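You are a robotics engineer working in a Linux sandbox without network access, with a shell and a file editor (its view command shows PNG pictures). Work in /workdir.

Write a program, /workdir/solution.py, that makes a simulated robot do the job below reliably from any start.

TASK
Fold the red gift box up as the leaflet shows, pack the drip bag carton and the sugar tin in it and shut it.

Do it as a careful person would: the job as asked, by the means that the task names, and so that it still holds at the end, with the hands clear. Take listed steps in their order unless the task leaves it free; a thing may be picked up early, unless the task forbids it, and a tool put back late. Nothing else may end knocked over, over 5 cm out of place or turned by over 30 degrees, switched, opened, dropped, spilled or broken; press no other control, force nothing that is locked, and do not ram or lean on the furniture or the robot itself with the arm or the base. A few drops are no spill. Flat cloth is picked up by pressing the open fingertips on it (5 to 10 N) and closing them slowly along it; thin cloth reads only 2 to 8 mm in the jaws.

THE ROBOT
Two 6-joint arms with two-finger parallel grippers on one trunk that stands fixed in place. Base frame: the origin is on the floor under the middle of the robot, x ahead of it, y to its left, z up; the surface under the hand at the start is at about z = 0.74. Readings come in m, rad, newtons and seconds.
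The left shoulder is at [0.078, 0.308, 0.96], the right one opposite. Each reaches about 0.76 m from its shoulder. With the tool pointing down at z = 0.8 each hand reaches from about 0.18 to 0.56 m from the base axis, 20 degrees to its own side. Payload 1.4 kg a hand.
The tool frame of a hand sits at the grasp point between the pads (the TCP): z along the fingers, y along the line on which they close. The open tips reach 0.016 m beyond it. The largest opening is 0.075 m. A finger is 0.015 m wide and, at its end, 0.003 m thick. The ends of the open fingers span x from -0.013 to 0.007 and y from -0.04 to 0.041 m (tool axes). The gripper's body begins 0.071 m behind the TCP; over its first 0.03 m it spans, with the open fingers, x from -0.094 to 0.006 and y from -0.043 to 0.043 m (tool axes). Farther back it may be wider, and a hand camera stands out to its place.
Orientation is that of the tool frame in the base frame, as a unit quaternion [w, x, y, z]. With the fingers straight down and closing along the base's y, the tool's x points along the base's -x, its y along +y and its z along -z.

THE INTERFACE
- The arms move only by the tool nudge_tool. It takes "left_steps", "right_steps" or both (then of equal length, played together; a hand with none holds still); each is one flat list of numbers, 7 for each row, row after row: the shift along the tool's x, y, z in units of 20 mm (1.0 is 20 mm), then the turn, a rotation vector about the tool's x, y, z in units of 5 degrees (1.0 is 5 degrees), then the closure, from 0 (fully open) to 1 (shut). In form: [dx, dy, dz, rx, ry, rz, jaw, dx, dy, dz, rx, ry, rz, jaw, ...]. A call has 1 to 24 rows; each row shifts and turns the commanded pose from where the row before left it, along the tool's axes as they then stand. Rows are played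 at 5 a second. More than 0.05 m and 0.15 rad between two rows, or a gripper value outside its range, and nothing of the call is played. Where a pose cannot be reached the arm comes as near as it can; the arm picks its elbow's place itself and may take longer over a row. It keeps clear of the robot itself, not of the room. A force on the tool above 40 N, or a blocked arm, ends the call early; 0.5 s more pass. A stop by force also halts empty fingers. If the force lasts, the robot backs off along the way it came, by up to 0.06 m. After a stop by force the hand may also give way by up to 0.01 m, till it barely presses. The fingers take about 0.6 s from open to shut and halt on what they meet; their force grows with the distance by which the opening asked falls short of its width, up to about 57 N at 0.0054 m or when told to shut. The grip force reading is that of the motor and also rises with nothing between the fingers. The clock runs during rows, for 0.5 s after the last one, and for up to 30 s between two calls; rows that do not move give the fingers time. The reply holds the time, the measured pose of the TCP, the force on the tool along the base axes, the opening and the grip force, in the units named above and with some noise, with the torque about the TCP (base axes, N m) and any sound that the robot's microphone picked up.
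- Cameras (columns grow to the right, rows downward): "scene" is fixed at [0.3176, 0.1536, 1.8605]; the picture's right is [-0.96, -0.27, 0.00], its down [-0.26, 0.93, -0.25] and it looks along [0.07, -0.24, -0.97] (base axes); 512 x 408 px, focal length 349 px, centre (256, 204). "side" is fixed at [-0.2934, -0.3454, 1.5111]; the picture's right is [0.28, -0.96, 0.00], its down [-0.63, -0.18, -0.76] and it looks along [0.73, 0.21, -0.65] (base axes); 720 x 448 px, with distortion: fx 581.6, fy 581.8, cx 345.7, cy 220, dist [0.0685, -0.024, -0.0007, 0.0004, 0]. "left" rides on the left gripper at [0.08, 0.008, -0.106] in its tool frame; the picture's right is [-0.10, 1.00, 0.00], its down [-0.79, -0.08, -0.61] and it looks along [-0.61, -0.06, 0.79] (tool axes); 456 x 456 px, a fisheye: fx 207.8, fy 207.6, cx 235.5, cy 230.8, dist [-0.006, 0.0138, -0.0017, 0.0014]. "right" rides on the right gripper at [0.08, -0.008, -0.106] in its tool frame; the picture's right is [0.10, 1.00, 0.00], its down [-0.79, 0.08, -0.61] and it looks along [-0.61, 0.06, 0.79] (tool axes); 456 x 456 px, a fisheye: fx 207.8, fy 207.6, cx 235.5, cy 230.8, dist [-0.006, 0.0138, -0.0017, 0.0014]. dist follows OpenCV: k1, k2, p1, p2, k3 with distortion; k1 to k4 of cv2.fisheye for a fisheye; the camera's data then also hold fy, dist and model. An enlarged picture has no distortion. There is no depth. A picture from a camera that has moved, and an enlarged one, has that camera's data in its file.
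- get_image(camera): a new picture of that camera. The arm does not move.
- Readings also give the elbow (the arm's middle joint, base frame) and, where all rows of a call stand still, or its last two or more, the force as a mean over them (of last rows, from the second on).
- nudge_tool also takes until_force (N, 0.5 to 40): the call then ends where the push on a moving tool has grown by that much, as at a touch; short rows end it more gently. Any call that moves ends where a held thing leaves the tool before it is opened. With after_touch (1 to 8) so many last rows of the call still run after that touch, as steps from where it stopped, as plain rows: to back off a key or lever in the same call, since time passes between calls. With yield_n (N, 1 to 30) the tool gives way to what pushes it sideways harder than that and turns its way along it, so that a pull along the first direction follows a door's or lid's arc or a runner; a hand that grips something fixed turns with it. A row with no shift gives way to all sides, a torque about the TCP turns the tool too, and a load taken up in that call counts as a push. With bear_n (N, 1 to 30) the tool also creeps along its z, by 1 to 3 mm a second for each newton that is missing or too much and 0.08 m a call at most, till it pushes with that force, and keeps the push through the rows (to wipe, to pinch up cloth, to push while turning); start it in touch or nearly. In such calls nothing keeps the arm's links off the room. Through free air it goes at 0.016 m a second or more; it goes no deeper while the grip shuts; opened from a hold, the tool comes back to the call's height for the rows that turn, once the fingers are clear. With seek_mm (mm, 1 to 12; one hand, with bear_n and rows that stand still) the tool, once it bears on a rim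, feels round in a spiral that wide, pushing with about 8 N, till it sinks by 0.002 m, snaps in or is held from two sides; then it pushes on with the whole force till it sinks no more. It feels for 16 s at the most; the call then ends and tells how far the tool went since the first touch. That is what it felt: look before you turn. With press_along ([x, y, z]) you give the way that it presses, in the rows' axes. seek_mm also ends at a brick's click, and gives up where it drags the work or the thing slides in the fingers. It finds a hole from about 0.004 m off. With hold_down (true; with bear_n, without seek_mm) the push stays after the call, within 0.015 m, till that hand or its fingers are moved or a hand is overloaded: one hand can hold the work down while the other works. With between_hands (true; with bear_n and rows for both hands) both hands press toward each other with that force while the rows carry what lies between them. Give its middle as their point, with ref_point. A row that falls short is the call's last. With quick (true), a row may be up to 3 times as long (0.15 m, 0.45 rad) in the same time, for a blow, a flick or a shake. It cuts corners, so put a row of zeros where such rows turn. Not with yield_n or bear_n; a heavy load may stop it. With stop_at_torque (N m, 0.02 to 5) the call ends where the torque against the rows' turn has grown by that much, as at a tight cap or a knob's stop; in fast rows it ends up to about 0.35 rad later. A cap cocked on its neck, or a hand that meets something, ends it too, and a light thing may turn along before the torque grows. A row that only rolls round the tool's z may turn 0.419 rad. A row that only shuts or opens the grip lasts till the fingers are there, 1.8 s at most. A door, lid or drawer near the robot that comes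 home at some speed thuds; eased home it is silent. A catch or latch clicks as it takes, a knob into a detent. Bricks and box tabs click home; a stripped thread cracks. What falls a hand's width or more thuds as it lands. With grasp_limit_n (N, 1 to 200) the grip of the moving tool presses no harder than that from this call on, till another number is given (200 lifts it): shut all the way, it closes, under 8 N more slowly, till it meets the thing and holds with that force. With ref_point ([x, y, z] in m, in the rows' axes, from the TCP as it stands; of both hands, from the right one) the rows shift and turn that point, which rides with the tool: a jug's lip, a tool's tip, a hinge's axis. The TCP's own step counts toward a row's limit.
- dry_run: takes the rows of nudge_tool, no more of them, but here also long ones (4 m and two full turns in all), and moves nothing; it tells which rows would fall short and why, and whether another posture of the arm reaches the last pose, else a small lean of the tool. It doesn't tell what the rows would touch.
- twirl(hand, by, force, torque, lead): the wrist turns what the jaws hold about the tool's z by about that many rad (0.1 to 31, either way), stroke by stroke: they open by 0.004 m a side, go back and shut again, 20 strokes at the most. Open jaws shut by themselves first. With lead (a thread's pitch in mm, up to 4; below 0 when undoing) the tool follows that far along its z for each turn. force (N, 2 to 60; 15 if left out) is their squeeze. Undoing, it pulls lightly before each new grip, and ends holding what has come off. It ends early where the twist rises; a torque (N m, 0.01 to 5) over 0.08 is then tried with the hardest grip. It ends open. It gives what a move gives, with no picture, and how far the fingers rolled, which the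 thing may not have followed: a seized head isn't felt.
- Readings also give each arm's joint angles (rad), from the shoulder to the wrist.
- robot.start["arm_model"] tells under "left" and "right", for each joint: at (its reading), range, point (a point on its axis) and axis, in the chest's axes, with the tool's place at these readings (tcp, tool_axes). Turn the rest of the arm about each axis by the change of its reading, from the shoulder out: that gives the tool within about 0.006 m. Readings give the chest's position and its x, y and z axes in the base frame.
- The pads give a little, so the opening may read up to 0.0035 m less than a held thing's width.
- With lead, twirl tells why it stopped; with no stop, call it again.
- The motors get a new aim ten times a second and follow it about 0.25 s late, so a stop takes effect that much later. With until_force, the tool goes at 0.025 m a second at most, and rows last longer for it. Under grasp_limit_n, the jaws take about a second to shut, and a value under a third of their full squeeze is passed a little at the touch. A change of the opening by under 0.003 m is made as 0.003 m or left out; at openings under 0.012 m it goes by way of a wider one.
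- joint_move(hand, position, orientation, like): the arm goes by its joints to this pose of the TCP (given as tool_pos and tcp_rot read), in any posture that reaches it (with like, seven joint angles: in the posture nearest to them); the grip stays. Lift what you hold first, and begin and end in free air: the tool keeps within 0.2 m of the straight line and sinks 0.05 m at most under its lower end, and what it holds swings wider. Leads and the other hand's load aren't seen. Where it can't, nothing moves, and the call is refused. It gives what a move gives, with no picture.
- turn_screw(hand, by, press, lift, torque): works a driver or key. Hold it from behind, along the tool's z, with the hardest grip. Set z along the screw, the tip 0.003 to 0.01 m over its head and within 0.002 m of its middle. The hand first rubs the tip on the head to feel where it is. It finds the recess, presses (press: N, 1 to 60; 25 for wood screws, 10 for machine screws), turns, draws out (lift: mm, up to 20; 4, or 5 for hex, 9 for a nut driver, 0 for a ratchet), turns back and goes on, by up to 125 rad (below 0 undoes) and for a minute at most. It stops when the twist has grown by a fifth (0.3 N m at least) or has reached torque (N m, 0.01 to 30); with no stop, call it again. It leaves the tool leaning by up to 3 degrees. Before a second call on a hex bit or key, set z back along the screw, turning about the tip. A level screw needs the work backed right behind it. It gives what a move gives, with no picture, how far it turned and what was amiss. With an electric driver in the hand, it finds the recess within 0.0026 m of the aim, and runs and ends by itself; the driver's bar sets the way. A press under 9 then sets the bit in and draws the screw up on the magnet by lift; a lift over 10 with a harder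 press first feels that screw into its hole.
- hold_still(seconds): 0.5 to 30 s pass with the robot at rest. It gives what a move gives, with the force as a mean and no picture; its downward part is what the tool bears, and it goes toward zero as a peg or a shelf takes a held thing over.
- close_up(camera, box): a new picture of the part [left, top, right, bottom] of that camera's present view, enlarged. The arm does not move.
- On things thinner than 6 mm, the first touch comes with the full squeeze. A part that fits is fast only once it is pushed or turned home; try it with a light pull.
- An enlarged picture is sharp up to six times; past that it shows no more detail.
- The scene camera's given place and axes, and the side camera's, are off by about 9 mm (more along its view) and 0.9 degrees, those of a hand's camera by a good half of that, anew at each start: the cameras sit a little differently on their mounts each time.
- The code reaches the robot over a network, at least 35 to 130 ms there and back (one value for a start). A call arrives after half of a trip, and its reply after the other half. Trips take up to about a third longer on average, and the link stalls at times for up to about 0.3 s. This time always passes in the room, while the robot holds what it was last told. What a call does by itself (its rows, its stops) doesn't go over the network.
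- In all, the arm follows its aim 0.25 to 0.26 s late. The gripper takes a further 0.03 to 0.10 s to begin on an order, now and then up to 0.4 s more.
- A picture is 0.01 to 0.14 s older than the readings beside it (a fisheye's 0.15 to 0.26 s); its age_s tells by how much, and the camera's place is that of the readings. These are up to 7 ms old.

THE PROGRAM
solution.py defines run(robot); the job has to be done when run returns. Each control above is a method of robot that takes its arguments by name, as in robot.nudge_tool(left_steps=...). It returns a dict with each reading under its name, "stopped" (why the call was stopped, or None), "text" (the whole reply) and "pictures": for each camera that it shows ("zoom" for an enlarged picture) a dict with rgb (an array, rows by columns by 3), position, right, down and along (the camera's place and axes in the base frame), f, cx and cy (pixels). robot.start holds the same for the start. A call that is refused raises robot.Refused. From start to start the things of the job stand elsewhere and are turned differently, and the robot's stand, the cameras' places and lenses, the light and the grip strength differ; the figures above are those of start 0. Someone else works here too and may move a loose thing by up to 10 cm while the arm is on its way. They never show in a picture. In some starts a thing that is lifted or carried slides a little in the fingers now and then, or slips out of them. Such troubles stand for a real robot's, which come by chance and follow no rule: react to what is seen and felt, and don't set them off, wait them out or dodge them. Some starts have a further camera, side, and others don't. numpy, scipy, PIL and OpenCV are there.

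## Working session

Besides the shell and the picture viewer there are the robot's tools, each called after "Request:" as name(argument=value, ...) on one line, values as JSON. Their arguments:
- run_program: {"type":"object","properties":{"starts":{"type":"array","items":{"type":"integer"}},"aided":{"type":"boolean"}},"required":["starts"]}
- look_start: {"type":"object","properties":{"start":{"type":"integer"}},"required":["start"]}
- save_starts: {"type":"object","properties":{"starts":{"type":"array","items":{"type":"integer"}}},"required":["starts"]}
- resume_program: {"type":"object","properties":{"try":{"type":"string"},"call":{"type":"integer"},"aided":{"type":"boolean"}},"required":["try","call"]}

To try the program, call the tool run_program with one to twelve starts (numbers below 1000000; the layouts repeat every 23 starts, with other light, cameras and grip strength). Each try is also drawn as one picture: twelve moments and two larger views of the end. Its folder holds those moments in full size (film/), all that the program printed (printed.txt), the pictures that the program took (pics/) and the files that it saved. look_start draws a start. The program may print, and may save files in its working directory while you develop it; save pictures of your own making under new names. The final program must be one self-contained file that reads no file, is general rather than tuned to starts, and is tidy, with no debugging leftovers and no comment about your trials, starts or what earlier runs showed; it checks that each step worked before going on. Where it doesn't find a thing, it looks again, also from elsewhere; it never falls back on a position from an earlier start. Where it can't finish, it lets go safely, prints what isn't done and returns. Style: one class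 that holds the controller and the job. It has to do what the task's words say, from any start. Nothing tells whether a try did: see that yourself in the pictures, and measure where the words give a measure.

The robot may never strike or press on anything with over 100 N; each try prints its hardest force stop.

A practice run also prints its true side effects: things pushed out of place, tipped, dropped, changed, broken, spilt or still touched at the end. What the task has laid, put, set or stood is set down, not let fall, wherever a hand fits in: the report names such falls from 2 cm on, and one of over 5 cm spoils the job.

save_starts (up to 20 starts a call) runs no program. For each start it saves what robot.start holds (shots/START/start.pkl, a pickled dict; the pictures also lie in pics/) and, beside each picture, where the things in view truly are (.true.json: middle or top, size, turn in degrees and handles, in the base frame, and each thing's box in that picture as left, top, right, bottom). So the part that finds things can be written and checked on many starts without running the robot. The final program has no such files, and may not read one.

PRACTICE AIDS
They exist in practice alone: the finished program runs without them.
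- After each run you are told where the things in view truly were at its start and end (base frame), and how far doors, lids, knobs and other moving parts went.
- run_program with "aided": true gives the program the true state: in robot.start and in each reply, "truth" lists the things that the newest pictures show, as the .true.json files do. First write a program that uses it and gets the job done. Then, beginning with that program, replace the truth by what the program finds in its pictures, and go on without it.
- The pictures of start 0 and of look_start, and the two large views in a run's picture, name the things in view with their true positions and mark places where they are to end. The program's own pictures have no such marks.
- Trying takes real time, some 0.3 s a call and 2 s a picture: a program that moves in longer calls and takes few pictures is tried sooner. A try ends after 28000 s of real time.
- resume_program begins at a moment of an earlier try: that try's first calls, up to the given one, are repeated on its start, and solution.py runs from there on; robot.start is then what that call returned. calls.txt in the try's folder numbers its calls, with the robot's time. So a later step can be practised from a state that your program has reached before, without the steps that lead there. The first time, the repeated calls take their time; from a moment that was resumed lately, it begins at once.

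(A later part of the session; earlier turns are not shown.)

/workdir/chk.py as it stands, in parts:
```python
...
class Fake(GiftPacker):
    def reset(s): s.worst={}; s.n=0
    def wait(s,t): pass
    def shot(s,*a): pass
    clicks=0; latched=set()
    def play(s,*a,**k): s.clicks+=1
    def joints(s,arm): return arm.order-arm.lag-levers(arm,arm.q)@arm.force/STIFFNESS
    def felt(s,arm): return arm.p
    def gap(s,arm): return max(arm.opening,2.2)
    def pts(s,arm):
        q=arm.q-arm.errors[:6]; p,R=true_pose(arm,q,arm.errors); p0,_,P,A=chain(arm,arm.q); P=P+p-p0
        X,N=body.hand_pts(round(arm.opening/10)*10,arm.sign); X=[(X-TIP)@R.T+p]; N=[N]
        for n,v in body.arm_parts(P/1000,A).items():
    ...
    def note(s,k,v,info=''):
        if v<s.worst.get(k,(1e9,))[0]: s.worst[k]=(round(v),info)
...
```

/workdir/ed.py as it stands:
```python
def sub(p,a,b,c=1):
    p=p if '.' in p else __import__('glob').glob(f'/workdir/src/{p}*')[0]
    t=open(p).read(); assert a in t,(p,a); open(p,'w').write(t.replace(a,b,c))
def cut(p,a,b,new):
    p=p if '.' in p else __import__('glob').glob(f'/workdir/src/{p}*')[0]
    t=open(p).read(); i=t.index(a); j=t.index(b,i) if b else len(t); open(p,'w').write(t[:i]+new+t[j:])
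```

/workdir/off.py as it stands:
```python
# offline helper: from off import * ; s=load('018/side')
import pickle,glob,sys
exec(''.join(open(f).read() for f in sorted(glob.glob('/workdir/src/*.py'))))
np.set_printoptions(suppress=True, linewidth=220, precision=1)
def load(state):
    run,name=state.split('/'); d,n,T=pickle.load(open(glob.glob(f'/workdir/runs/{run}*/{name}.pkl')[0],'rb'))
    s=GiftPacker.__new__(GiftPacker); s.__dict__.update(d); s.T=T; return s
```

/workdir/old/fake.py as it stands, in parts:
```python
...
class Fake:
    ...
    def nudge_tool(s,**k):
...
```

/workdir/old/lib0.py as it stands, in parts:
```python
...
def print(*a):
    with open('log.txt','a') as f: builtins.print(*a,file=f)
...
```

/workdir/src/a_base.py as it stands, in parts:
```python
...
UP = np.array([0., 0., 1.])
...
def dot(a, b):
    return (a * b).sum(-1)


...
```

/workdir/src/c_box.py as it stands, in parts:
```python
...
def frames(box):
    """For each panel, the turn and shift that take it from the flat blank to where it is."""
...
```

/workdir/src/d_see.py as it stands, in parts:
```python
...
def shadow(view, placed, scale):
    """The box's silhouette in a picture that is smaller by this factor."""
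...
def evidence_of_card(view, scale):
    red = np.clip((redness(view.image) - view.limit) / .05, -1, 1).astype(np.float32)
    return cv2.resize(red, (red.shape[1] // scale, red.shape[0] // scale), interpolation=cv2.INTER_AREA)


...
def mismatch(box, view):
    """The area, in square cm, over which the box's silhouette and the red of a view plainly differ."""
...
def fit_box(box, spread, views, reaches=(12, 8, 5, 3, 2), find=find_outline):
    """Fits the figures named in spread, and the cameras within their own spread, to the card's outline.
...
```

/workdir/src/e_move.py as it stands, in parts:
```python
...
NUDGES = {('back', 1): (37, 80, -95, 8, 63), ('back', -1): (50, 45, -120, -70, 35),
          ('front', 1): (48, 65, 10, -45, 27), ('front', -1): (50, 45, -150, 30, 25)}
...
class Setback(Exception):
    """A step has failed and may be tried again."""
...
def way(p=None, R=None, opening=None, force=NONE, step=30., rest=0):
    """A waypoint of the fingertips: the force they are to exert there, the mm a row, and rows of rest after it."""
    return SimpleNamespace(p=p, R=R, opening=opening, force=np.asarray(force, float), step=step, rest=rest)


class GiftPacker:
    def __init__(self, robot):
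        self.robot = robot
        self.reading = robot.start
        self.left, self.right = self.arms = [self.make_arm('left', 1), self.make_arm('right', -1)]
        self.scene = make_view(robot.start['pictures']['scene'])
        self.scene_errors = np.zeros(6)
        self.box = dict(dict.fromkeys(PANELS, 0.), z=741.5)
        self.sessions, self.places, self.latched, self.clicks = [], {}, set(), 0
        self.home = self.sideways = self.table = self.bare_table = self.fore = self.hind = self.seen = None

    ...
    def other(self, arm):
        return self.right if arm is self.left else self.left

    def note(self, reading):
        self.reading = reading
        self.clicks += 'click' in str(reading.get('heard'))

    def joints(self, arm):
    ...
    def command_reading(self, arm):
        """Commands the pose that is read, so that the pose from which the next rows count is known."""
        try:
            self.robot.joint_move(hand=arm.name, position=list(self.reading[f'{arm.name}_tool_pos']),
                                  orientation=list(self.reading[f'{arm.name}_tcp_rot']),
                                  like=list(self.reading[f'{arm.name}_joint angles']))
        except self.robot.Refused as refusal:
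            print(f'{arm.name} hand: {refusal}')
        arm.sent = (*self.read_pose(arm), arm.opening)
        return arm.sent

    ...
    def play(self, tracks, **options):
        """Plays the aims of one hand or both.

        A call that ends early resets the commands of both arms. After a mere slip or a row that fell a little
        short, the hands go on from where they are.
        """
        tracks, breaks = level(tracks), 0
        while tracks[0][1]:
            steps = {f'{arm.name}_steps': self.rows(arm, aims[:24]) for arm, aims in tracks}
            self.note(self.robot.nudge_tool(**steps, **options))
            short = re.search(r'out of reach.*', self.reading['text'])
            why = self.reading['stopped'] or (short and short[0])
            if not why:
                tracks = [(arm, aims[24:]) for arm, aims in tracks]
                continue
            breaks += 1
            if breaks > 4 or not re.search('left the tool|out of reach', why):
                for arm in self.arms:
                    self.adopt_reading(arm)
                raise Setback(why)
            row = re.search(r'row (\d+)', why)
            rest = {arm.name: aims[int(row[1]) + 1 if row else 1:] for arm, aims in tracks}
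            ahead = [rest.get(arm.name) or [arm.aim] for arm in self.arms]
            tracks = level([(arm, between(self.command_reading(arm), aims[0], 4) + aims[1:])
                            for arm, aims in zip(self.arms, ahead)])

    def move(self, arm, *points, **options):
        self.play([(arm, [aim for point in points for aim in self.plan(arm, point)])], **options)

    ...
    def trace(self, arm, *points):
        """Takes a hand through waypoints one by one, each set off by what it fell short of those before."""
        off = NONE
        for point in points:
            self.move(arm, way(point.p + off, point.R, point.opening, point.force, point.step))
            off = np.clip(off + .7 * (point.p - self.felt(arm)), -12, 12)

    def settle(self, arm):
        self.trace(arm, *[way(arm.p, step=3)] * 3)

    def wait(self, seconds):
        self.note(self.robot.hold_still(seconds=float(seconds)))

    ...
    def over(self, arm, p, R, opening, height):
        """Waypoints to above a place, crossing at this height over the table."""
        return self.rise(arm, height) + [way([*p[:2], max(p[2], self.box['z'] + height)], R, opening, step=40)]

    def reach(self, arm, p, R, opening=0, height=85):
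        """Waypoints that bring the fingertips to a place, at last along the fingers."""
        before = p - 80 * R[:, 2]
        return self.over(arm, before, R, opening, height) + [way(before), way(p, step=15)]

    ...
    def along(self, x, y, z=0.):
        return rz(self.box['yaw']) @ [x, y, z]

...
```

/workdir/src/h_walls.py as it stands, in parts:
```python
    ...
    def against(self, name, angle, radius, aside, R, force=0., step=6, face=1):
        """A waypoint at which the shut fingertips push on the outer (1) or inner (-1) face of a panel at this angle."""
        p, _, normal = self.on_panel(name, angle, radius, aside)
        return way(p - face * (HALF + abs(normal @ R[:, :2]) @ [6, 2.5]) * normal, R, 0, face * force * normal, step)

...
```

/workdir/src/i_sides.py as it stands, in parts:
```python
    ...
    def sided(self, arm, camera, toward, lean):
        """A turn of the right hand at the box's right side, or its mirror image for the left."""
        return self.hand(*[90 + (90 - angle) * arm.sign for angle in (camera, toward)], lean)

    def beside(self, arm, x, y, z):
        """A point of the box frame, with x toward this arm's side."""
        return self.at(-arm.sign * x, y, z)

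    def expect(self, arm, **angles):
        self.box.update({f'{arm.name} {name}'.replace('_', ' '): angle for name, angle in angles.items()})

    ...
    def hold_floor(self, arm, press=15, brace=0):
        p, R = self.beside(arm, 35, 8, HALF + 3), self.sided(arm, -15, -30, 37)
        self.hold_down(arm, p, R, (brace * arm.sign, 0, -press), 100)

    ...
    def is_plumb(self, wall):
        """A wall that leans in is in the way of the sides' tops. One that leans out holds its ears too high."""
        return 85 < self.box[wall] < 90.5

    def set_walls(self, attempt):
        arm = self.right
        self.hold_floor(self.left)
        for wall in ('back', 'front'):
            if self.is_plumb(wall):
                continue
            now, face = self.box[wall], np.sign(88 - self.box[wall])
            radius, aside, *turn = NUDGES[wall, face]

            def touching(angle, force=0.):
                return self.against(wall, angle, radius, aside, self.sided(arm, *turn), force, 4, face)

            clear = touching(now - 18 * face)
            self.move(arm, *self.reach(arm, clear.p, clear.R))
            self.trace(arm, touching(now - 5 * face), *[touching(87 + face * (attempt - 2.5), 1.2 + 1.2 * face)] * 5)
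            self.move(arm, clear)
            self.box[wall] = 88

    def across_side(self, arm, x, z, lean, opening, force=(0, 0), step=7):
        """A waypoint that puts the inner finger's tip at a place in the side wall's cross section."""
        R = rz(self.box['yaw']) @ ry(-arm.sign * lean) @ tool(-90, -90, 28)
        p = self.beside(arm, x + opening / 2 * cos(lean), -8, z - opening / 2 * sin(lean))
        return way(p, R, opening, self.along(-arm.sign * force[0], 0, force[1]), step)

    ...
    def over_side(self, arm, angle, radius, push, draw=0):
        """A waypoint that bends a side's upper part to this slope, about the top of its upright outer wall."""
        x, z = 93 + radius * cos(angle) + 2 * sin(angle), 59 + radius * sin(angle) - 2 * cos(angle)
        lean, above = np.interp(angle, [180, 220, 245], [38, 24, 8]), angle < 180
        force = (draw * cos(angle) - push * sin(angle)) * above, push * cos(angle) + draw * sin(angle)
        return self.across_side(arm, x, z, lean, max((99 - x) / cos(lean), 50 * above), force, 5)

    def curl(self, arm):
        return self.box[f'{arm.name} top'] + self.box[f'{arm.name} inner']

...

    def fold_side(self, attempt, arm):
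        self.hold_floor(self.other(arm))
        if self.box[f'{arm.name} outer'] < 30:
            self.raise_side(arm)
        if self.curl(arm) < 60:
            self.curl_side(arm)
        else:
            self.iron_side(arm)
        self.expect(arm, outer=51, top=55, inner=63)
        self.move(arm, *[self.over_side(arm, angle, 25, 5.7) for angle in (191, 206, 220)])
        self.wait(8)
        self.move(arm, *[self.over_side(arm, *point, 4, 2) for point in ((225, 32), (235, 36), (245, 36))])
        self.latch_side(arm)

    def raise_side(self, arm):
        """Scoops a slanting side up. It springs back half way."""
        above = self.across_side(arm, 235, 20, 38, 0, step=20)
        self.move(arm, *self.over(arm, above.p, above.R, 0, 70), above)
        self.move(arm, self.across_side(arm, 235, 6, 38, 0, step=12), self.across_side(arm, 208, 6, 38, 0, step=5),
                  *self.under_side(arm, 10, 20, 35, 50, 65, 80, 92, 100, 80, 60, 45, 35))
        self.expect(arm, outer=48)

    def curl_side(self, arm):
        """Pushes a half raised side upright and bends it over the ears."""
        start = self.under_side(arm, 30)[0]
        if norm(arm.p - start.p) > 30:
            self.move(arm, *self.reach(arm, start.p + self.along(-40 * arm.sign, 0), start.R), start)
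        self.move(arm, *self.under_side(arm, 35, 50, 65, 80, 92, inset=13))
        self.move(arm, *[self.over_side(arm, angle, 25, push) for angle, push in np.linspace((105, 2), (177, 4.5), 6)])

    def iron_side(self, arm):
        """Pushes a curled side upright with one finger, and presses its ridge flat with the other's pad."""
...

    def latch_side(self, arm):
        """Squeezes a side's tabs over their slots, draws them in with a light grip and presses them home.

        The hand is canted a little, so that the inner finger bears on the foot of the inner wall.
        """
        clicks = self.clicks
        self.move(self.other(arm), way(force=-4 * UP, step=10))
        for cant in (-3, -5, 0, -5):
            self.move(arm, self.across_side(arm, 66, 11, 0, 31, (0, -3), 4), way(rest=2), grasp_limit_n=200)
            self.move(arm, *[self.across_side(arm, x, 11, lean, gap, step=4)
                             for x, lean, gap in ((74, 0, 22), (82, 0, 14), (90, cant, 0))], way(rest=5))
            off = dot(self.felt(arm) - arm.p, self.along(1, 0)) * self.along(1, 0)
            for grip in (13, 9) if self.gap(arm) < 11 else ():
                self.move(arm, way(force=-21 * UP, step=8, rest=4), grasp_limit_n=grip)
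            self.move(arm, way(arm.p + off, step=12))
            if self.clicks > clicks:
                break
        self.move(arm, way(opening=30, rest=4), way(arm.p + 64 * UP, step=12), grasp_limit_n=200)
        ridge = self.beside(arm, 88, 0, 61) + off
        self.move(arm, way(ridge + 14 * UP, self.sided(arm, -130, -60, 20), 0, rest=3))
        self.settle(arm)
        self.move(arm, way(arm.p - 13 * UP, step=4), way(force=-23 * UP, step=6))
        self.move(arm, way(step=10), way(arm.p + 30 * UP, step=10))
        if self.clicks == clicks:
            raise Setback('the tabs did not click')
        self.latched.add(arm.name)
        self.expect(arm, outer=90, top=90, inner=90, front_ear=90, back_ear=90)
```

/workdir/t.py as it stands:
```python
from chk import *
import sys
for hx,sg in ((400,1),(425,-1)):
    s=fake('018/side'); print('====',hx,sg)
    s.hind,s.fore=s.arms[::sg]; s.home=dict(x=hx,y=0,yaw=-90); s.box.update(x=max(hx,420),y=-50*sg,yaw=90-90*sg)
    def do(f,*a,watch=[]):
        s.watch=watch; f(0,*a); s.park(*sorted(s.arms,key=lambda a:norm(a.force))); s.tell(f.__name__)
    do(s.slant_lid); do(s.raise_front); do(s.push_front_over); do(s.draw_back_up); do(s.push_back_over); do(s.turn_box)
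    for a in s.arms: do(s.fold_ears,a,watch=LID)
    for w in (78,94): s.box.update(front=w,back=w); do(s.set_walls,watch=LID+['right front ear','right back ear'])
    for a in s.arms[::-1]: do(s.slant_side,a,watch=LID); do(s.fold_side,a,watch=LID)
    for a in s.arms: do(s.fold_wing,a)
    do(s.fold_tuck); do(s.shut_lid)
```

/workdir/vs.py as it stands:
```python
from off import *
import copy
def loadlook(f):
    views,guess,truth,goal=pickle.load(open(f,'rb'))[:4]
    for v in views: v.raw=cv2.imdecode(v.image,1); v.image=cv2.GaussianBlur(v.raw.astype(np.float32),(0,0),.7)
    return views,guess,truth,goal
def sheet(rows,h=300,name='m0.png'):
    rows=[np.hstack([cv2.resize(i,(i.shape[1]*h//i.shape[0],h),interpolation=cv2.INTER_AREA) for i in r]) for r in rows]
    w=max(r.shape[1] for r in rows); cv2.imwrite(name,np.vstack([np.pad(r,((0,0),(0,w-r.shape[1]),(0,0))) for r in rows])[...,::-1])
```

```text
truly, at the start (base frame, m): red gift box middle [0.446, -0.037, 0.733], turned -130.0 degrees; drip bag carton middle [0.416, 0.281, 0.741], turned 88.0 degrees; red gift box inside top [0.449, -0.04, 0.735], turned -130.0 degrees; sugar tin middle [0.42, -0.396, 0.741], turned 155.0 degrees; red gift box right back ear middle [0.435, -0.177, 0.733], turned to 0.0 degrees (shut 90.0, open 0.0); red gift box right wall top middle [0.345, -0.156, 0.733], turned to 0.0 degrees (shut 90.0, open 0.0); red gift box right inner wall middle [0.324, -0.181, 0.733], turned to 0.0 degrees (shut 90.0, open 0.0); red gift box right outer wall middle [0.366, -0.131, 0.733], turned to -0.0 degrees (shut 90.0, open 0.0); red gift box right lid wing middle [0.505, -0.223, 0.733], turned to 0.0 degrees (shut 90.0, open 0.0); red gift box right front ear middle [0.31, -0.071, 0.733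], turned to -0.0 degrees (shut 90.0, open 0.0); red gift box back wall middle [0.509, -0.091, 0.733], turned to -0.0 degrees (shut 90.0, open 0.0); red gift box front wall middle [0.382, 0.017, 0.733], turned to 0.0 degrees (shut 90.0, open 0.0); red gift box lid middle [0.572, -0.144, 0.733], turned to -0.0 degrees (shut 90.0, open 0.0); red gift box left front ear middle [0.457, 0.103, 0.733], turned to -0.0 degrees (shut 90.0, open 0.0); red gift box tuck flap middle [0.632, -0.195, 0.733], turned to -0.0 degrees (shut 90.0, open 0.0); red gift box left back ear middle [0.582, -0.003, 0.733], turned to 0.0 degrees (shut 90.0, open 0.0)
truly, at the end (base frame, m): red gift box middle [0.425, -0.005, 0.733], turned -90.0 degrees; drip bag carton middle [0.423, -0.004, 0.744], turned 90.0 degrees; red gift box inside top [0.429, -0.005, 0.735], turned -90.0 degrees; sugar tin middle [0.425, -0.006, 0.762], turned -90.0 degrees; red gift box right wall top middle [0.425, -0.095, 0.792], turned to 93.6 degrees (shut 90.0, open 0.0); red gift box right front ear middle [0.394, -0.095, 0.762], turned to 89.5 degrees (shut 90.0, open 0.0); red gift box left wall top middle [0.426, 0.085, 0.792], turned to 93.6 degrees (shut 90.0, open 0.0); red gift box right outer wall middle [0.425, -0.098, 0.763], turned to 89.5 degrees (shut 90.0, open 0.0); red gift box right inner wall middle [0.425, -0.091, 0.763], turned to 85.7 degrees (shut 90.0, open 0.0); red gift box right lid wing middle [0.426, -0.085, 0.769], turned to 96.5 degrees (shut 90.0, open 0.0); red gift box left front ear middle [0.395, 0.085, 0.762], turned to 89.5 degrees (shut 90.0, open 0.0); red gift box right back ear middle [0.455, -0.095, 0.761], turned to 89.5 degrees (shut 90.0, open 0.0); red gift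 box left outer wall middle [0.426, 0.089, 0.763], turned to 89.5 degrees (shut 90.0, open 0.0); red gift box left inner wall middle [0.426, 0.081, 0.763], turned to 85.7 degrees (shut 90.0, open 0.0); leaflet middle [0.715, -0.455, 0.865], turned -100.0 degrees; red gift box left lid wing middle [0.426, 0.076, 0.769], turned to 91.9 degrees (shut 90.0, open 0.0)
truly, parts that move: red gift box right back ear turns from 90 (shut) to 0 (open) degrees: 0 at the start, -74.7 to 153.2 on the way, 89.5 at the end; red gift box right wall top turns from 90 (shut) to 0 (open) degrees: 0 at the start, -0.9 to 97.7 on the way, 93.6 at the end; red gift box right inner wall turns from 90 (shut) to 0 (open) degrees: 0 at the start, 0 to 107.5 on the way, 85.7 at the end; red gift box right outer wall turns from 90 (shut) to 0 (open) degrees: -0 at the start, -0.1 to 90.4 on the way, 89.5 at the end; red gift box right lid wing turns from 90 (shut) to 0 (open) degrees: 0 at the start, -0.2 to 164.9 on the way, 96.5 at the end; red gift box right front ear turns from 90 (shut) to 0 (open) degrees: -0 at the start, -27.9 to 156.1 on the way, 89.5 at the end; red gift box back wall turns from 90 (shut) to 0 (open) degrees: -0 at the start, -0.2 to 159.9 on the way, 91.2 at the end; red gift box front wall turns from 90 (shut) to 0 (open) degrees: 0 at the start, 0 to 146.8 on the way, 89.2 at the end
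The box is folded, packed and shut.

start 106: the program ran to its end; ended at 1632 s after 649 calls; force stops 0; side effects: none; picture: runs/092_start106/film.png
truly, at the start (base frame, m): red gift box middle [0.492, -0.134, 0.742], turned -117.0 degrees; drip bag carton middle [0.565, 0.169, 0.749], turned 153.0 degrees; red gift box inside top [0.495, -0.136, 0.743], turned -117.0 degrees; sugar tin middle [0.391, -0.475, 0.749], turned -38.0 degrees; red gift box right front ear middle [0.367, -0.198, 0.742], turned to -0.0 degrees (shut 90.0, open 0.0); red gift box right wall top middle [0.42, -0.273, 0.742], turned to 0.0 degrees (shut 90.0, open 0.0); red gift box right inner wall middle [0.406, -0.302, 0.742], turned to 0.0 degrees (shut 90.0, open 0.0); red gift box right outer wall middle [0.435, -0.244, 0.742], turned to -0.0 degrees (shut 90.0, open 0.0); red gift box front wall middle [0.417, -0.096, 0.742], turned to 0.0 degrees (shut 90.0, open 0.0); red gift box right back ear middle [0.513, -0.273, 0.742], turned to 0.0 degrees (shut 90.0, open 0.0); red gift box back wall middle [0.566, -0.173, 0.742], turned to -0.0 degrees (shut 90.0, open 0.0); red gift box left front ear middle [0.47, 0.004, 0.742], turned to -0.0 degrees (shut 90.0, open 0.0); red gift box right lid wing middle [0.592, -0.302, 0.742], turned to 0.0 degrees (shut 90.0, open 0.0); red gift box left outer wall middle [0.548, -0.025, 0.742], turned to -0.0 degrees (shut 90.0, open 0.0); red gift box lid middle [0.639, -0.21, 0.742], turned to -0.0 degrees (shut 90.0, open 0.0); red gift box left back ear middle [0.617, -0.071, 0.742], turned to 0.0 degrees (shut 90.0, open 0.0)
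truly, at the end (base frame, m): red gift box middle [0.459, -0.001, 0.742], turned -90.0 degrees; drip bag carton middle [0.456, -0.002, 0.752], turned 90.0 degrees; red gift box inside top [0.463, -0.001, 0.743], turned -90.0 degrees; sugar tin middle [0.459, 0.002, 0.77], turned 88.0 degrees; red gift box right wall top middle [0.459, -0.091, 0.801], turned to 93.3 degrees (shut 90.0, open 0.0); red gift box right front ear middle [0.428, -0.091, 0.77], turned to 89.5 degrees (shut 90.0, open 0.0); red gift box left wall top middle [0.459, 0.089, 0.801], turned to 93.6 degrees (shut 90.0, open 0.0); red gift box right outer wall middle [0.459, -0.094, 0.772], turned to 89.5 degrees (shut 90.0, open 0.0); red gift box left front ear middle [0.429, 0.089, 0.77], turned to 89.5 degrees (shut 90.0, open 0.0); red gift box right inner wall middle [0.459, -0.087, 0.772], turned to 86.0 degrees (shut 90.0, open 0.0); red gift box right lid wing middle [0.46, -0.081, 0.777], turned to 96.0 degrees (shut 90.0, open 0.0); red gift box left outer wall middle [0.459, 0.093, 0.772], turned to 89.5 degrees (shut 90.0, open 0.0); red gift box right back ear middle [0.488, -0.091, 0.77], turned to 89.5 degrees (shut 90.0, open 0.0); red gift box left inner wall middle [0.459, 0.086, 0.771], turned to 85.7 degrees (shut 90.0, open 0.0); red gift box left lid wing middle [0.46, 0.08, 0.777], turned to 92.0 degrees (shut 90.0, open 0.0); red gift box left back ear middle [0.489, 0.089, 0.77], turned to 89.5 degrees (shut 90.0, open 0.0)
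truly, parts that move: red gift box right front ear turns from 90 (shut) to 0 (open) degrees: -0 at the start, -27.9 to 158.8 on the way, 89.5 at the end; red gift box right wall top turns from 90 (shut) to 0 (open) degrees: 0 at the start, -0.1 to 98.5 on the way, 93.3 at the end; red gift box right inner wall turns from 90 (shut) to 0 (open) degrees: 0 at the start, 0 to 107.7 on the way, 86 at the end; red gift box right outer wall turns from 90 (shut) to 0 (open) degrees: -0 at the start, -0.4 to 90.4 on the way, 89.5 at the end; red gift box front wall turns from 90 (shut) to 0 (open) degrees: 0 at the start, 0 to 146.8 on the way, 89.2 at the end; red gift box right back ear turns from 90 (shut) to 0 (open) degrees: 0 at the start, -76.5 to 152.4 on the way, 89.5 at the end; red gift box back wall turns from 90 (shut) to 0 (open) degrees: -0 at the start, -0.1 to 160.4 on the way, 91.2 at the end; red gift box left front ear turns from 90 (shut) to 0 (open) degrees: -0 at the start, -27.9 to 156.2 on the way, 89.5 at the end
packing the sugar tin: the sugar tin is not in the fingers
The box is folded, packed and shut.

start 110: the program ran to its end; ended at 1578 s after 623 calls; force stops 0; side effects: none; picture: runs/092_start110/film.png
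truly, at the start (base frame, m): red gift box middle [0.377, 0.014, 0.749], turned -37.0 degrees; drip bag carton middle [0.378, 0.374, 0.757], turned 43.0 degrees; red gift box inside top [0.379, 0.017, 0.751], turned -37.0 degrees; sugar tin middle [0.557, -0.22, 0.757], turned 47.0 degrees; red gift box left back ear middle [0.337, 0.148, 0.749], turned to 0.0 degrees (shut 90.0, open 0.0); red gift box left lid wing middle [0.395, 0.208, 0.749], turned to 0.0 degrees (shut 90.0, open 0.0); red gift box left outer wall middle [0.279, 0.088, 0.749], turned to -0.0 degrees (shut 90.0, open 0.0); red gift box left wall top middle [0.253, 0.108, 0.749], turned to -0.0 degrees (shut 90.0, open 0.0); red gift box left inner wall middle [0.227, 0.128, 0.749], turned to 0.0 degrees (shut 90.0, open 0.0); red gift box back wall middle [0.428, 0.08, 0.749], turned to -0.0 degrees (shut 90.0, open 0.0); red gift box lid middle [0.477, 0.145, 0.749], turned to -0.0 degrees (shut 90.0, open 0.0); red gift box tuck flap middle [0.525, 0.207, 0.749], turned to -0.0 degrees (shut 90.0, open 0.0); red gift box left front ear middle [0.237, 0.017, 0.749], turned to -0.0 degrees (shut 90.0, open 0.0); red gift box right lid wing middle [0.56, 0.083, 0.749], turned to 0.0 degrees (shut 90.0, open 0.0); red gift box front wall middle [0.326, -0.053, 0.749], turned to 0.0 degrees (shut 90.0, open 0.0); red gift box right back ear middle [0.517, 0.01, 0.749], turned to 0.0 degrees (shut 90.0, open 0.0)
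truly, at the end (base frame, m): red gift box middle [0.396, 0.001, 0.749], turned -90.0 degrees; drip bag carton middle [0.392, 0.002, 0.76], turned -89.0 degrees; red gift box inside top [0.4, 0.001, 0.751], turned -90.0 degrees; sugar tin middle [0.393, 0.002, 0.778], turned 89.0 degrees; red gift box left wall top middle [0.396, 0.092, 0.808], turned to 93.5 degrees (shut 90.0, open 0.0); red gift box right wall top middle [0.397, -0.089, 0.808], turned to 93.5 degrees (shut 90.0, open 0.0); red gift box left front ear middle [0.365, 0.091, 0.778], turned to 89.5 degrees (shut 90.0, open 0.0); red gift box left outer wall middle [0.396, 0.095, 0.779], turned to 89.5 degrees (shut 90.0, open 0.0); red gift box right front ear middle [0.366, -0.089, 0.778], turned to 89.5 degrees (shut 90.0, open 0.0); red gift box right outer wall middle [0.397, -0.092, 0.779], turned to 89.5 degrees (shut 90.0, open 0.0); red gift box left inner wall middle [0.396, 0.088, 0.779], turned to 85.8 degrees (shut 90.0, open 0.0); red gift box left lid wing middle [0.397, 0.083, 0.784], turned to 91.9 degrees (shut 90.0, open 0.0); red gift box right inner wall middle [0.397, -0.085, 0.779], turned to 85.8 degrees (shut 90.0, open 0.0); red gift box left back ear middle [0.426, 0.092, 0.777], turned to 89.5 degrees (shut 90.0, open 0.0); red gift box right lid wing middle [0.397, -0.08, 0.784], turned to 91.6 degrees (shut 90.0, open 0.0); red gift box right back ear middle [0.426, -0.089, 0.777], turned to 89.5 degrees (shut 90.0, open 0.0)
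truly, parts that move: red gift box left back ear turns from 90 (shut) to 0 (open) degrees: 0 at the start, -76.2 to 151.8 on the way, 89.5 at the end; red gift box left lid wing turns from 90 (shut) to 0 (open) degrees: 0 at the start, 0 to 157 on the way, 91.9 at the end; red gift box left outer wall turns from 90 (shut) to 0 (open) degrees: -0 at the start, -0.6 to 90.4 on the way, 89.5 at the end; red gift box left wall top turns from 90 (shut) to 0 (open) degrees: -0 at the start, -0.1 to 98.6 on the way, 93.5 at the end; red gift box left inner wall turns from 90 (shut) to 0 (open) degrees: 0 at the start, 0 to 106.1 on the way, 85.8 at the end; red gift box back wall turns from 90 (shut) to 0 (open) degrees: -0 at the start, -3 to 160.3 on the way, 91.3 at the end; red gift box lid turns from 90 (shut) to 0 (open) degrees: -0 at the start, -66.5 to 91.3 on the way, 91.3 at the end; red gift box tuck flap turns from 90 (shut) to 0 (open) degrees: -0 at the start, -4.6 to 122.5 on the way, 88.3 at the end
The box is folded, packed and shut.

start 113: the program ran to its end; ended at 1684 s after 637 calls; force stops 0; side effects: none; picture: runs/092_start113/film.png
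truly, at the start (base frame, m): red gift box middle [0.458, -0.028, 0.733], turned -107.0 degrees; drip bag carton middle [0.478, 0.31, 0.74], turned 95.0 degrees; red gift box inside top [0.462, -0.029, 0.734], turned -107.0 degrees; sugar tin middle [0.367, -0.343, 0.74], turned -140.0 degrees; red gift box right front ear middle [0.346, -0.112, 0.733], turned to -0.0 degrees (shut 90.0, open 0.0); red gift box left front ear middle [0.413, 0.105, 0.733], turned to -0.0 degrees (shut 90.0, open 0.0); red gift box right wall top middle [0.412, -0.176, 0.733], turned to 0.0 degrees (shut 90.0, open 0.0); red gift box right outer wall middle [0.422, -0.145, 0.733], turned to -0.0 degrees (shut 90.0, open 0.0); red gift box right inner wall middle [0.403, -0.207, 0.733], turned to 0.0 degrees (shut 90.0, open 0.0); red gift box front wall middle [0.379, -0.003, 0.733], turned to 0.0 degrees (shut 90.0, open 0.0); red gift box left outer wall middle [0.495, 0.09, 0.733], turned to -0.0 degrees (shut 90.0, open 0.0); red gift box left wall top middle [0.504, 0.121, 0.733], turned to 0.0 degrees (shut 90.0, open 0.0); red gift box left inner wall middle [0.514, 0.152, 0.733], turned to 0.0 degrees (shut 90.0, open 0.0); red gift box right back ear middle [0.503, -0.16, 0.733], turned to 0.0 degrees (shut 90.0, open 0.0); red gift box back wall middle [0.538, -0.052, 0.733], turned to -0.0 degrees (shut 90.0, open 0.0); red gift box left back ear middle [0.57, 0.057, 0.733], turned to 0.0 degrees (shut 90.0, open 0.0)
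truly, at the end (base frame, m): red gift box middle [0.412, -0.01, 0.733], turned -89.0 degrees; drip bag carton middle [0.409, -0.01, 0.743], turned 91.0 degrees; red gift box inside top [0.416, -0.01, 0.734], turned -89.0 degrees; sugar tin middle [0.411, -0.005, 0.761], turned -89.0 degrees; red gift box right wall top middle [0.414, -0.1, 0.792], turned to 93.6 degrees (shut 90.0, open 0.0); red gift box right front ear middle [0.384, -0.101, 0.761], turned to 89.5 degrees (shut 90.0, open 0.0); red gift box right outer wall middle [0.414, -0.103, 0.763], turned to 89.5 degrees (shut 90.0, open 0.0); red gift box left wall top middle [0.41, 0.08, 0.792], turned to 92.7 degrees (shut 90.0, open 0.0); red gift box right inner wall middle [0.414, -0.096, 0.762], turned to 85.7 degrees (shut 90.0, open 0.0); red gift box right lid wing middle [0.415, -0.089, 0.768], turned to 96.4 degrees (shut 90.0, open 0.0); red gift box right back ear middle [0.444, -0.099, 0.76], turned to 89.5 degrees (shut 90.0, open 0.0); red gift box left front ear middle [0.379, 0.08, 0.761], turned to 89.5 degrees (shut 90.0, open 0.0); red gift box left outer wall middle [0.41, 0.084, 0.763], turned to 89.5 degrees (shut 90.0, open 0.0); red gift box left inner wall middle [0.41, 0.077, 0.763], turned to 86.6 degrees (shut 90.0, open 0.0); red gift box left lid wing middle [0.411, 0.072, 0.768], turned to 91.7 degrees (shut 90.0, open 0.0); red gift box left back ear middle [0.44, 0.081, 0.76], turned to 89.5 degrees (shut 90.0, open 0.0)
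truly, parts that move: red gift box right front ear turns from 90 (shut) to 0 (open) degrees: -0 at the start, -27.9 to 162.9 on the way, 89.5 at the end; red gift box left front ear turns from 90 (shut) to 0 (open) degrees: -0 at the start, -27.9 to 155.6 on the way, 89.5 at the end; red gift box right wall top turns from 90 (shut) to 0 (open) degrees: 0 at the start, 0 to 98.1 on the way, 93.6 at the end; red gift box right outer wall turns from 90 (shut) to 0 (open) degrees: -0 at the start, -0 to 90.6 on the way, 89.5 at the end; red gift box right inner wall turns from 90 (shut) to 0 (open) degrees: 0 at the start, 0 to 107.8 on the way, 85.7 at the end; red gift box front wall turns from 90 (shut) to 0 (open) degrees: 0 at the start, 0 to 146.8 on the way, 89.2 at the end; red gift box left outer wall turns from 90 (shut) to 0 (open) degrees: -0 at the start, -0.1 to 90.4 on the way, 89.5 at the end; red gift box left wall top turns from 90 (shut) to 0 (open) degrees: 0 at the start, 0 to 98.2 on the way, 92.7 at the end
The box is folded, packed and shut.
```

```bash
cd /workdir; ./S 092 92 push_back_over; ./S 092 95 fold_side | head -3;  ./S 092 98 fold_side put_in; ./S 092 99 slant_side put_in
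```

```text
>> push_back_over| IK MISS 224 (5, 'right', [464.0, -249.0, 837.0], [-0.23, 1.2, 0.94, 1.53, 0.57, -0.59])|~ back=160 front=78 LBE=-76 lid=-65 RBE=-76 tuck=-1| IK MISS 234 (9, 'right', [465.0, -259.0, 867.0], [-0.25, 1.09, 0.97, 1.53, 0.61, -0.54])|[239] back=91 LBE=-42 lid=-35 RBE=-42
>> turn_box|[242] pinch 2.2 dbox [-1 -2 0 0 0] back=88 front=90|[250] dbox [ 0 -1 0 0 0] back=87 front=87
>> fold_ears|~ back=81 LBE=153|~ front=80 LBE=90 LFE=153|[271] dbox [0 0 0 0 0] LFE=89
>> fold_ears|~ back=78 RBE=152|~ front=78 RBE=89 RFE=159|[292] dbox [-1 0 0 0 0] RFE=93
>> set_walls| LOOK views=7|[325] dbox [0 0 0 0 0] back=92 front=88 lid=-25 RW=31
>> set_walls 1|[342] dbox [ 0 -1 0 0 0] back=85 lid=-26 RW=28
>> set_walls 2|[361] dbox [-1 0 0 0 0] back=92
>> set_walls 3|[378] dbox [ 0 -1 0 0 0] back=84
>> set_walls 4|[397] dbox [ 0 -1 0 1 0] back=92
>> set_walls 5|[414] dbox [-1 0 0 1 0] back=84 RW=27
>> set_walls 6|[437] END t=1126 real 1204 back=92|
>> fold_side|~ dbox [2 3 0 0 0] RFE=92 RI=29 RO=89 RT=98| HEARD 416 heard: click, click| STOPPED 419 row 1 (left hand): the force on the tool passed its limit at 40 N (the readings are from after the stop)|[432] dbox [1 1 0 0 0] back=88 RFE=90 RI=99 RT=80
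>> fold_side 1|~ RI=86 RT=95|~ dbox [2 1 0 0 0] RT=94| LOOK RFE=97/90|[482] dbox [1 1 0 1 0]
>> fold_side 2|~ RO=90|~| LOOK RFE=97/90|[532] dbox [1 0 0 0 0] RT=95
>> fold_side| STOPPED 366 row 6 (right hand): the held thing left the tool|~ dbox [-1 0 0 1 0] RBE=89 RFE=89 RI=125 RO=86 RT=10|[411] dbox [0 0 0 0 0] RBE=93 RFE=92 RI=81 RO=52 RT=34
>> fold_side 1|~ dbox [ 0 0 0 -1 0] RBE=89 RFE=89 RI=64 RO=89 RT=91|~ dbox [0 0 0 0 0] RI=95 RT=64| HEARD 426 heard: click, click|[442] back=88 RI=86 RO=90 RT=93
>> slant_side|~ LI=21 LT=16|[460] LI=8 LT=4
>> fold_side|~ dbox [-1 0 0 0 0] LI=36 LO=88 LT=98| HEARD 474 heard: click, click|[496] dbox [0 0 0 0 0] back=89 LI=86 LO=90 LT=94
>> put_in|
>> slant_side|~ RI=28 RT=13| LOOK views=12|[392] RI=11 RT=-1
>> slant_side 1|~ RI=38 RO=7 RT=14| LOOK views=12|[417] dbox [ 0 0 -1 0 0] RI=17 RO=0 RT=-0
>> fold_side|~ RFE=89 RI=41 RO=88 RT=98| HEARD 435 heard: click, click| LOOK views=12|[462] dbox [ 0 -1 -1 0 0] back=88 RI=86 RO=90 RT=94
>> slant_side|~ LI=23 LT=15| LOOK views=12|[489] dbox [ 1 -1 0 0 0] LI=10 LT=4
>> fold_side|~ dbox [ 1 -1 -1 0 0] LBE=89 LI=31 LO=88 LT=98| STOPPED 502 row 2 (right hand): the force on the tool passed its limit at 40 N (the readings are from after the stop)|[515] dbox [ 0 0 -1 0 0] LI=50 LO=51 LT=58 lid=-33
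>> fold_side 1|~ LFE=90 LO=90 LT=99|~ LI=74 LO=88 LT=84| HEARD 530 heard: click, click| LOOK views=12|[560] dbox [ 1 0 -1 0 0] back=89 front=89 LI=86 LO=90 LT=94
>> put_in|
```

```bash
cd /workdir && for s in 92 94 95 96 98 99 100 101 105 106 110 113; do echo -n "$s: "; grep -E "^>> [a-z_]+ [0-9]" runs/092_start$s/log.txt | sed 's/>> //' | tr '\n' ','; echo -n " | short $(grep -c SHORT runs/092_start$s/log.txt) stop $(grep -c STOPPED runs/092_start$s/log.txt)"; echo; done
```

```text
92: drag_blank 1,drag_blank 2,set_walls 1,set_walls 2,set_walls 3,set_walls 4,set_walls 5,set_walls 6, | short 0 stop 0
94: drag_blank 1,set_walls 1,slant_side 1,put_in 1, | short 0 stop 0
95: put_aside 1,drag_blank 1,drag_blank 2,drag_blank 3,drag_blank 4,fold_side 1,fold_side 2,fold_side 3,fold_side 4,fold_side 5, | short 0 stop 2
96: drag_blank 1,set_walls 1, | short 0 stop 0
98: drag_blank 1,drag_blank 2,set_walls 1,fold_side 1, | short 0 stop 1
99: set_walls 1,slant_side 1,fold_side 1,put_in 1, | short 0 stop 3
100: put_aside 1,drag_blank 1,drag_blank 2,drag_blank 3,set_walls 1, | short 0 stop 0
101: drag_blank 1,set_walls 1, | short 1 stop 0
105: drag_blank 1,drag_blank 2,set_walls 1,slant_side 1, | short 0 stop 0
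106: drag_blank 1,drag_blank 2,set_walls 1,put_in 1, | short 0 stop 1
110: drag_blank 1,set_walls 1, | short 0 stop 0
113: drag_blank 1,drag_blank 2,set_walls 1, | short 0 stop 0
```

```bash
cd /workdir && for s in 94 95 96 98 99 100 101 105 106 110 113; do ./S 092 $s set_walls slant_side | sed 's/dbox \[[^]]*\]//g; s/>> set_walls//; s/\[[0-9]*\]//g; s/>> slant_side//' | tr '\n' ' ' | sed 's/  */ /g'; echo; done; grep -n -B3 -A2 "STOPPED 502" runs/092_start99/log.txt | cut -c1-120; sed -n '495,504p' runs/092_start99/calls.txt | cut -c1-100;  sed -n '412,420p' runs/092_start95/calls.txt | cut -c1-100; grep -c "views=" runs/092_start*/log.txt | tr '\n' ' '
```

```text
| LOOK views=7| back=92 front=88 lid=-25 RW=31 1| back=86 lid=-27 RW=28 | 
| back=90 front=88 | 
| back=92 front=88 lid=-32 1| back=87 | 
| back=91 front=89 1| back=87 | 
| LOOK views=12| back=92 front=88 lid=-32 1| LOOK views=12| back=87 | 
| LOOK views=7| back=92 front=87 lid=-27 RW=31 1| back=86 lid=-28 RW=28 | 
| back=92 front=88 lid=-34 RW=1 1| back=87 | 
| back=92 front=88 1| back=86 | 
| IK MISS 296 (24, 'right', [544.0, -154.0, 829.0], [-0.03, 1.49, 0.36, 1.38, 0.49, 0.09])| IK MISS 297 (7, 'right', [532.0, -84.0, 773.0], [0.1, 1.6, 0.36, 1.18, 0.48, 0.23])| IK MISS 300 (3, 'right', [526.0, -86.0, 776.0], [0.1, 1.6, 0.36, 1.23, 0.48, 0.19])| IK MISS 301 (3, 'right', [525.0, -85.0, 776.0], [0.1, 1.6, 0.36, 1.23, 0.48, 0.19])| IK MISS 302 (4, 'right', [527.0, -85.0, 778.0], [0.1, 1.59, 0.36, 1.22, 0.48, 0.2])| IK MISS 303 (9, 'right', [535.0, -84.0, 771.0], [0.1, 1.61, 0.36, 1.16, 0.48, 0.24])| IK MISS 307 (19, 'right', [542.0, -135.0, 829.0], [0.0, 1.49, 0.36, 1.36, 0.48, 0.13])| back=92 front=88 1| back=87 | 
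| back=92 front=88 lid=-34 RW=1 1| back=88 | 
| LOOK RW=3/32| back=92 front=88 lid=-26 RW=32 1| LOOK views=7| back=86 lid=-27 RW=28 | 
63-[489]  dbox [ 1 -1  0  0  0] LI=10 LT=4
64->> fold_side 
65-[498]   dwell dbox [ 1 -1 -1  0  0] LBE=89 LI=31 LO=88 LT=98
66:   STOPPED 502 stopped in row 2 (right hand): the force on the tool passed its limit at 40 N (the readings are from a
67-[515]  dbox [ 0  0 -1  0  0] LI=50 LO=51 LT=58 lid=-33
68->> fold_side 1
495 1537.3 s nudge_tool
496 1540.3 s nudge_tool
497 1542.2 s nudge_tool
498 1550.8 s hold_still
499 1553.6 s nudge_tool
500 1555.0 s nudge_tool
501 1557.6 s nudge_tool
502 1558.5 s nudge_tool
503 1559.4 s joint_move
504 1560.2 s joint_move
412 1048.8 s nudge_tool
413 1050.2 s nudge_tool
414 1052.8 s nudge_tool
415 1055.6 s nudge_tool
416 1058.7 s nudge_tool
417 1060.3 s nudge_tool
418 1062.1 s nudge_tool
419 1063.0 s nudge_tool
420 1063.8 s joint_move
runs/092_start100/log.txt:1 runs/092_start101/log.txt:0 runs/092_start105/log.txt:0 runs/092_start106/log.txt:0 runs/092_start110/log.txt:0 runs/092_start113/log.txt:1 runs/092_start92/log.txt:1 runs/092_start94/log.txt:1 runs/092_start95/log.txt:0 runs/092_start96/log.txt:0 runs/092_start98/log.txt:0 runs/092_start99/log.txt:13 
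```

```bash
cd /workdir && cat > tq.py <<'E'
from vs import *
rows=[]
for d,idx in (('092_start99',[12,16]),('092_start92',[9,10])):
    fs=sorted(glob.glob('runs/'+d+'/look*.pkl')); r=[]
    for i in idx:
        views,guess,truth,goal=loadlook(fs[i]); v=views[0]
        t=fit_box(truth,dict(x=3,y=3,yaw=1),views[:1],(3,2),find_edges)[0]
        print(d,i,goal,round(v.limit,2),round(mismatch(t,v),1))
        e=evidence_of_card(v,1)>0; m=shadow(v,frames(t),1)
        r+=[v.raw,np.dstack([e*255,m*255,0*m]).astype(np.uint8)]
    rows.append(r)
sheet(rows,300)
E
python tq.py
```

```text
092_start99 12 folding the right side 0.35 2.3
092_start99 16 packing the drip bag carton 0.32 3.0
092_start92 9 setting the walls upright 0.25 1.3
092_start92 10 setting the walls upright 0.25 0.0
```

View /workdir/m0.png

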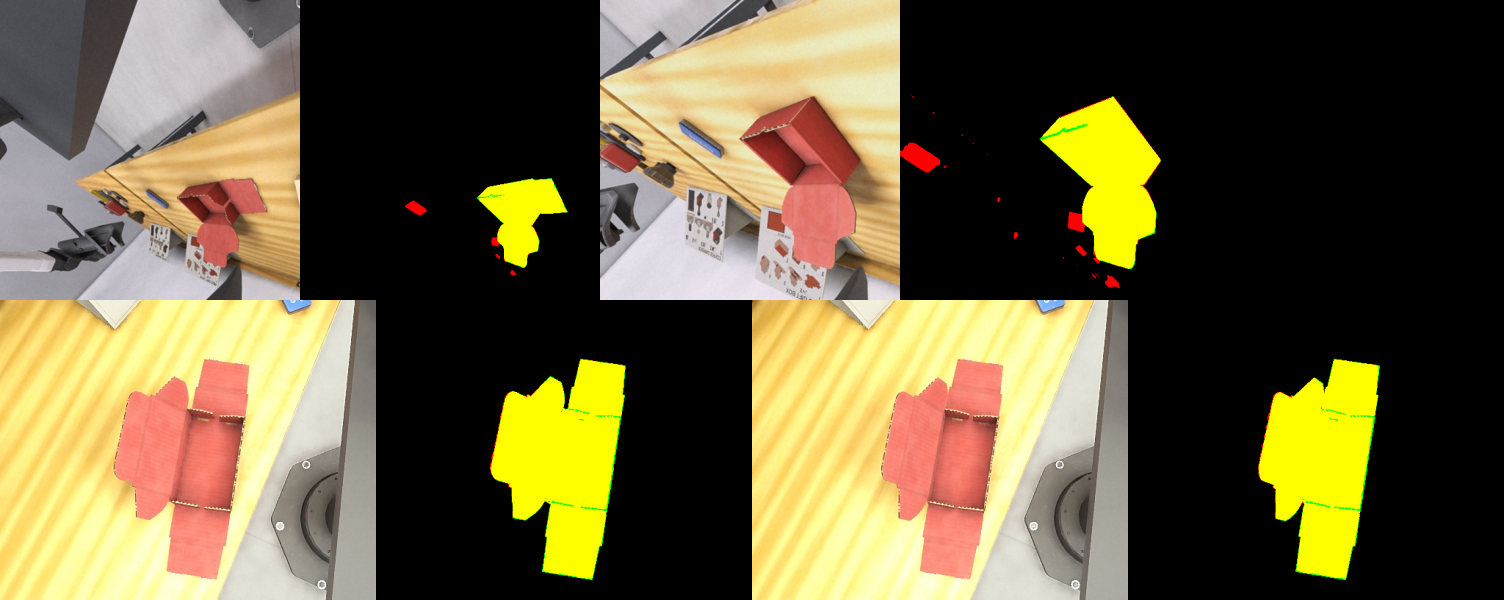

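```bash
cd /workdir && python - <<'E'
from ed import *
sub('e_','''    def note(self, reading):
        self.reading = reading
        self.clicks += 'click' in str(reading.get('heard'))
''','''    def hear(self, reply):
        self.clicked |= 'click' in str(reply.get('heard'))
        return reply
''')
sub('e_','''            self.robot.joint_move(hand=arm.name, position=list(self.reading[f'{arm.name}_tool_pos']),
                                  orientation=list(self.reading[f'{arm.name}_tcp_rot']),
                                  like=list(self.reading[f'{arm.name}_joint angles']))
''','''            self.hear(self.robot.joint_move(hand=arm.name, position=list(self.reading[f'{arm.name}_tool_pos']),
                                            orientation=list(self.reading[f'{arm.name}_tcp_rot']),
                                            like=list(self.reading[f'{arm.name}_joint angles'])))
''')
sub('e_','self.note(self.robot.nudge_tool(**steps, **options))','self.reading = self.hear(self.robot.nudge_tool(**steps, **options))')
sub('e_','self.note(self.robot.hold_still(seconds=float(seconds)))','self.reading = self.hear(self.robot.hold_still(seconds=float(seconds)))')
sub('e_','''        self.sessions, self.places, self.latched, self.clicks = [], {}, set(), 0
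''','''        self.sessions, self.places, self.latched, self.clicked = [], {}, set(), False
        self.nudge_aims, self.nudged = {(wall, face): 87 - 2 * face for wall, face in NUDGES}, {}
''')
sub('i_','85 < self.box[wall] < 90.5','84.5 < self.box[wall] < 90.5')
cut('i_','    def set_walls(self, attempt):','    def across_side','''    def set_walls(self, attempt):
        """Nudges the walls upright. Each kind of nudge is corrected by what came of it the last time."""
        arm = self.right
        self.hold_floor(self.left)
        for wall in ('back', 'front'):
            now = self.box[wall]
            if wall in self.nudged:
                self.nudge_aims[wall, self.nudged.pop(wall)] += np.clip(87.5 - now, -2.5, 2.5)
            if self.is_plumb(wall):
                continue
            face = np.sign(88 - now)
            radius, aside, *turn = NUDGES[wall, face]

            def touching(angle, force=0.):
                return self.against(wall, angle, radius, aside, self.sided(arm, *turn), force, 4, face)

            clear = touching(now - 18 * face)
            self.move(arm, *self.reach(arm, clear.p, clear.R))
            self.trace(arm, touching(now - 5 * face), *[touching(self.nudge_aims[wall, face], 1.2 + 1.2 * face)] * 5)
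            self.move(arm, clear, way(clear.p - 80 * clear.R[:, 2], step=20))
            self.box[wall], self.nudged[wall] = 88, face

''')
cut('i_','    def fold_side(self, attempt, arm):','    def raise_side','''    def fold_side(self, attempt, arm):
        if self.box[f'{arm.name} outer'] < 80 or not self.clicked:
            self.clicked = False
            self.roll_side(arm)
            self.latch_side(arm)
        self.seat_side(arm)

    def roll_side(self, arm):
        self.hold_floor(self.other(arm))
        if self.box[f'{arm.name} outer'] < 30:
            self.raise_side(arm)
        if self.curl(arm) < 60:
            self.curl_side(arm)
        else:
            self.iron_side(arm)
        self.expect(arm, outer=51, top=55, inner=63)
        self.move(arm, *[self.over_side(arm, angle, 25, 5.7) for angle in (191, 206, 220)])
        self.wait(8)
        self.move(arm, *[self.over_side(arm, *point, 4, 2) for point in ((225, 32), (235, 36), (245, 36))])

''')
cut('i_','    def latch_side(self, arm):',None,'''    def latch_side(self, arm):
        """Squeezes a side's tabs over their slots, and draws them in with a light grip.

        The hand is canted a little, so that the inner finger bears on the foot of the inner wall.
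        """
        self.move(self.other(arm), way(force=-4 * UP, step=10))
        for cant in (-3, -5, 0, -5):
            self.move(arm, self.across_side(arm, 66, 11, 0, 31, (0, -3), 4), way(rest=2))
            self.move(arm, *[self.across_side(arm, x, 11, lean, gap, step=4)
                             for x, lean, gap in ((74, 0, 22), (82, 0, 14), (90, cant, 0))],
                      way(rest=5), grasp_limit_n=200)
            off = dot(self.felt(arm) - arm.p, self.along(1, 0)) * self.along(1, 0)
            for grip in (13, 9) if self.gap(arm) < 11 else ():
                self.move(arm, way(force=-21 * UP, step=8, rest=4), grasp_limit_n=grip)
            self.move(arm, way(arm.p + off, step=12))
            if self.clicked:
                break
        self.move(arm, way(opening=30, rest=5))
        self.move(arm, way(arm.p + 64 * UP, step=12), grasp_limit_n=200)
        self.box.update(x=self.box['x'] + off[0], y=self.box['y'] + off[1])

    def seat_side(self, arm):
        """Presses a side's tabs home by its ridge."""
        ridge = self.beside(arm, 88, 0, 61)
        self.move(arm, *self.over(arm, ridge, self.sided(arm, -130, -60, 20), 0, 85), way(ridge + 14 * UP, rest=3))
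        self.settle(arm)
        self.move(arm, way(arm.p - 13 * UP, step=4), way(force=-23 * UP, step=6))
        missed = self.felt(arm)[2] < ridge[2] - 14
        self.move(arm, way(step=10), way(arm.p + 30 * UP, step=10))
        if missed or not self.clicked:
            raise Setback('the tabs are not home')
        self.latched.add(arm.name)
        self.expect(arm, outer=90, top=90, inner=90, front_ear=90, back_ear=90)
''')
E
sed -i 's/clicks=0; latched=set()/clicked=False; latched=set(); nudged={}; nudge_aims={k:87-2*k[1] for k in NUDGES}/; s/s.clicks+=1/s.clicked=True/' chk.py; grep -n "clicks\|\.note(" src/*.py; ./mk; python t.py 2>&1 | grep -E "====|fold_side|set_walls|Error" | cut -c1-320
cat > tq.py <<'E'
from vs import *
r=[]
fs=sorted(glob.glob('runs/092_start99/look*.pkl'))
for i in (8,12):
    views,guess,truth,goal=loadlook(fs[i]); v=views[-1]
    t=fit_box(truth,dict(x=3,y=3,yaw=1),[v],(3,2),find_edges)[0]
    print(i,goal,round(v.limit,2),round(mismatch(t,v),1))
    e=evidence_of_card(v,1)>0; m=shadow(v,frames(t),1)
    r+=[v.raw,np.dstack([e*255,m*255,0*m]).astype(np.uint8)]
sheet([r],300)
E
python tq.py
```

```text
==== 400 1
set_walls | r hits lid -17 f0+1[45, 48, 50]
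fold_side | r hands 23 j5/j5[90, -8, 32]
==== 425 -1
set_walls | r IK -15 [169, 92, 85] q[-0.0, 1.5, 0.4, 1.5, 0.6, -0.0]
8 setting the walls upright 0.33 0.0
12 folding the right side 0.33 0.0
```

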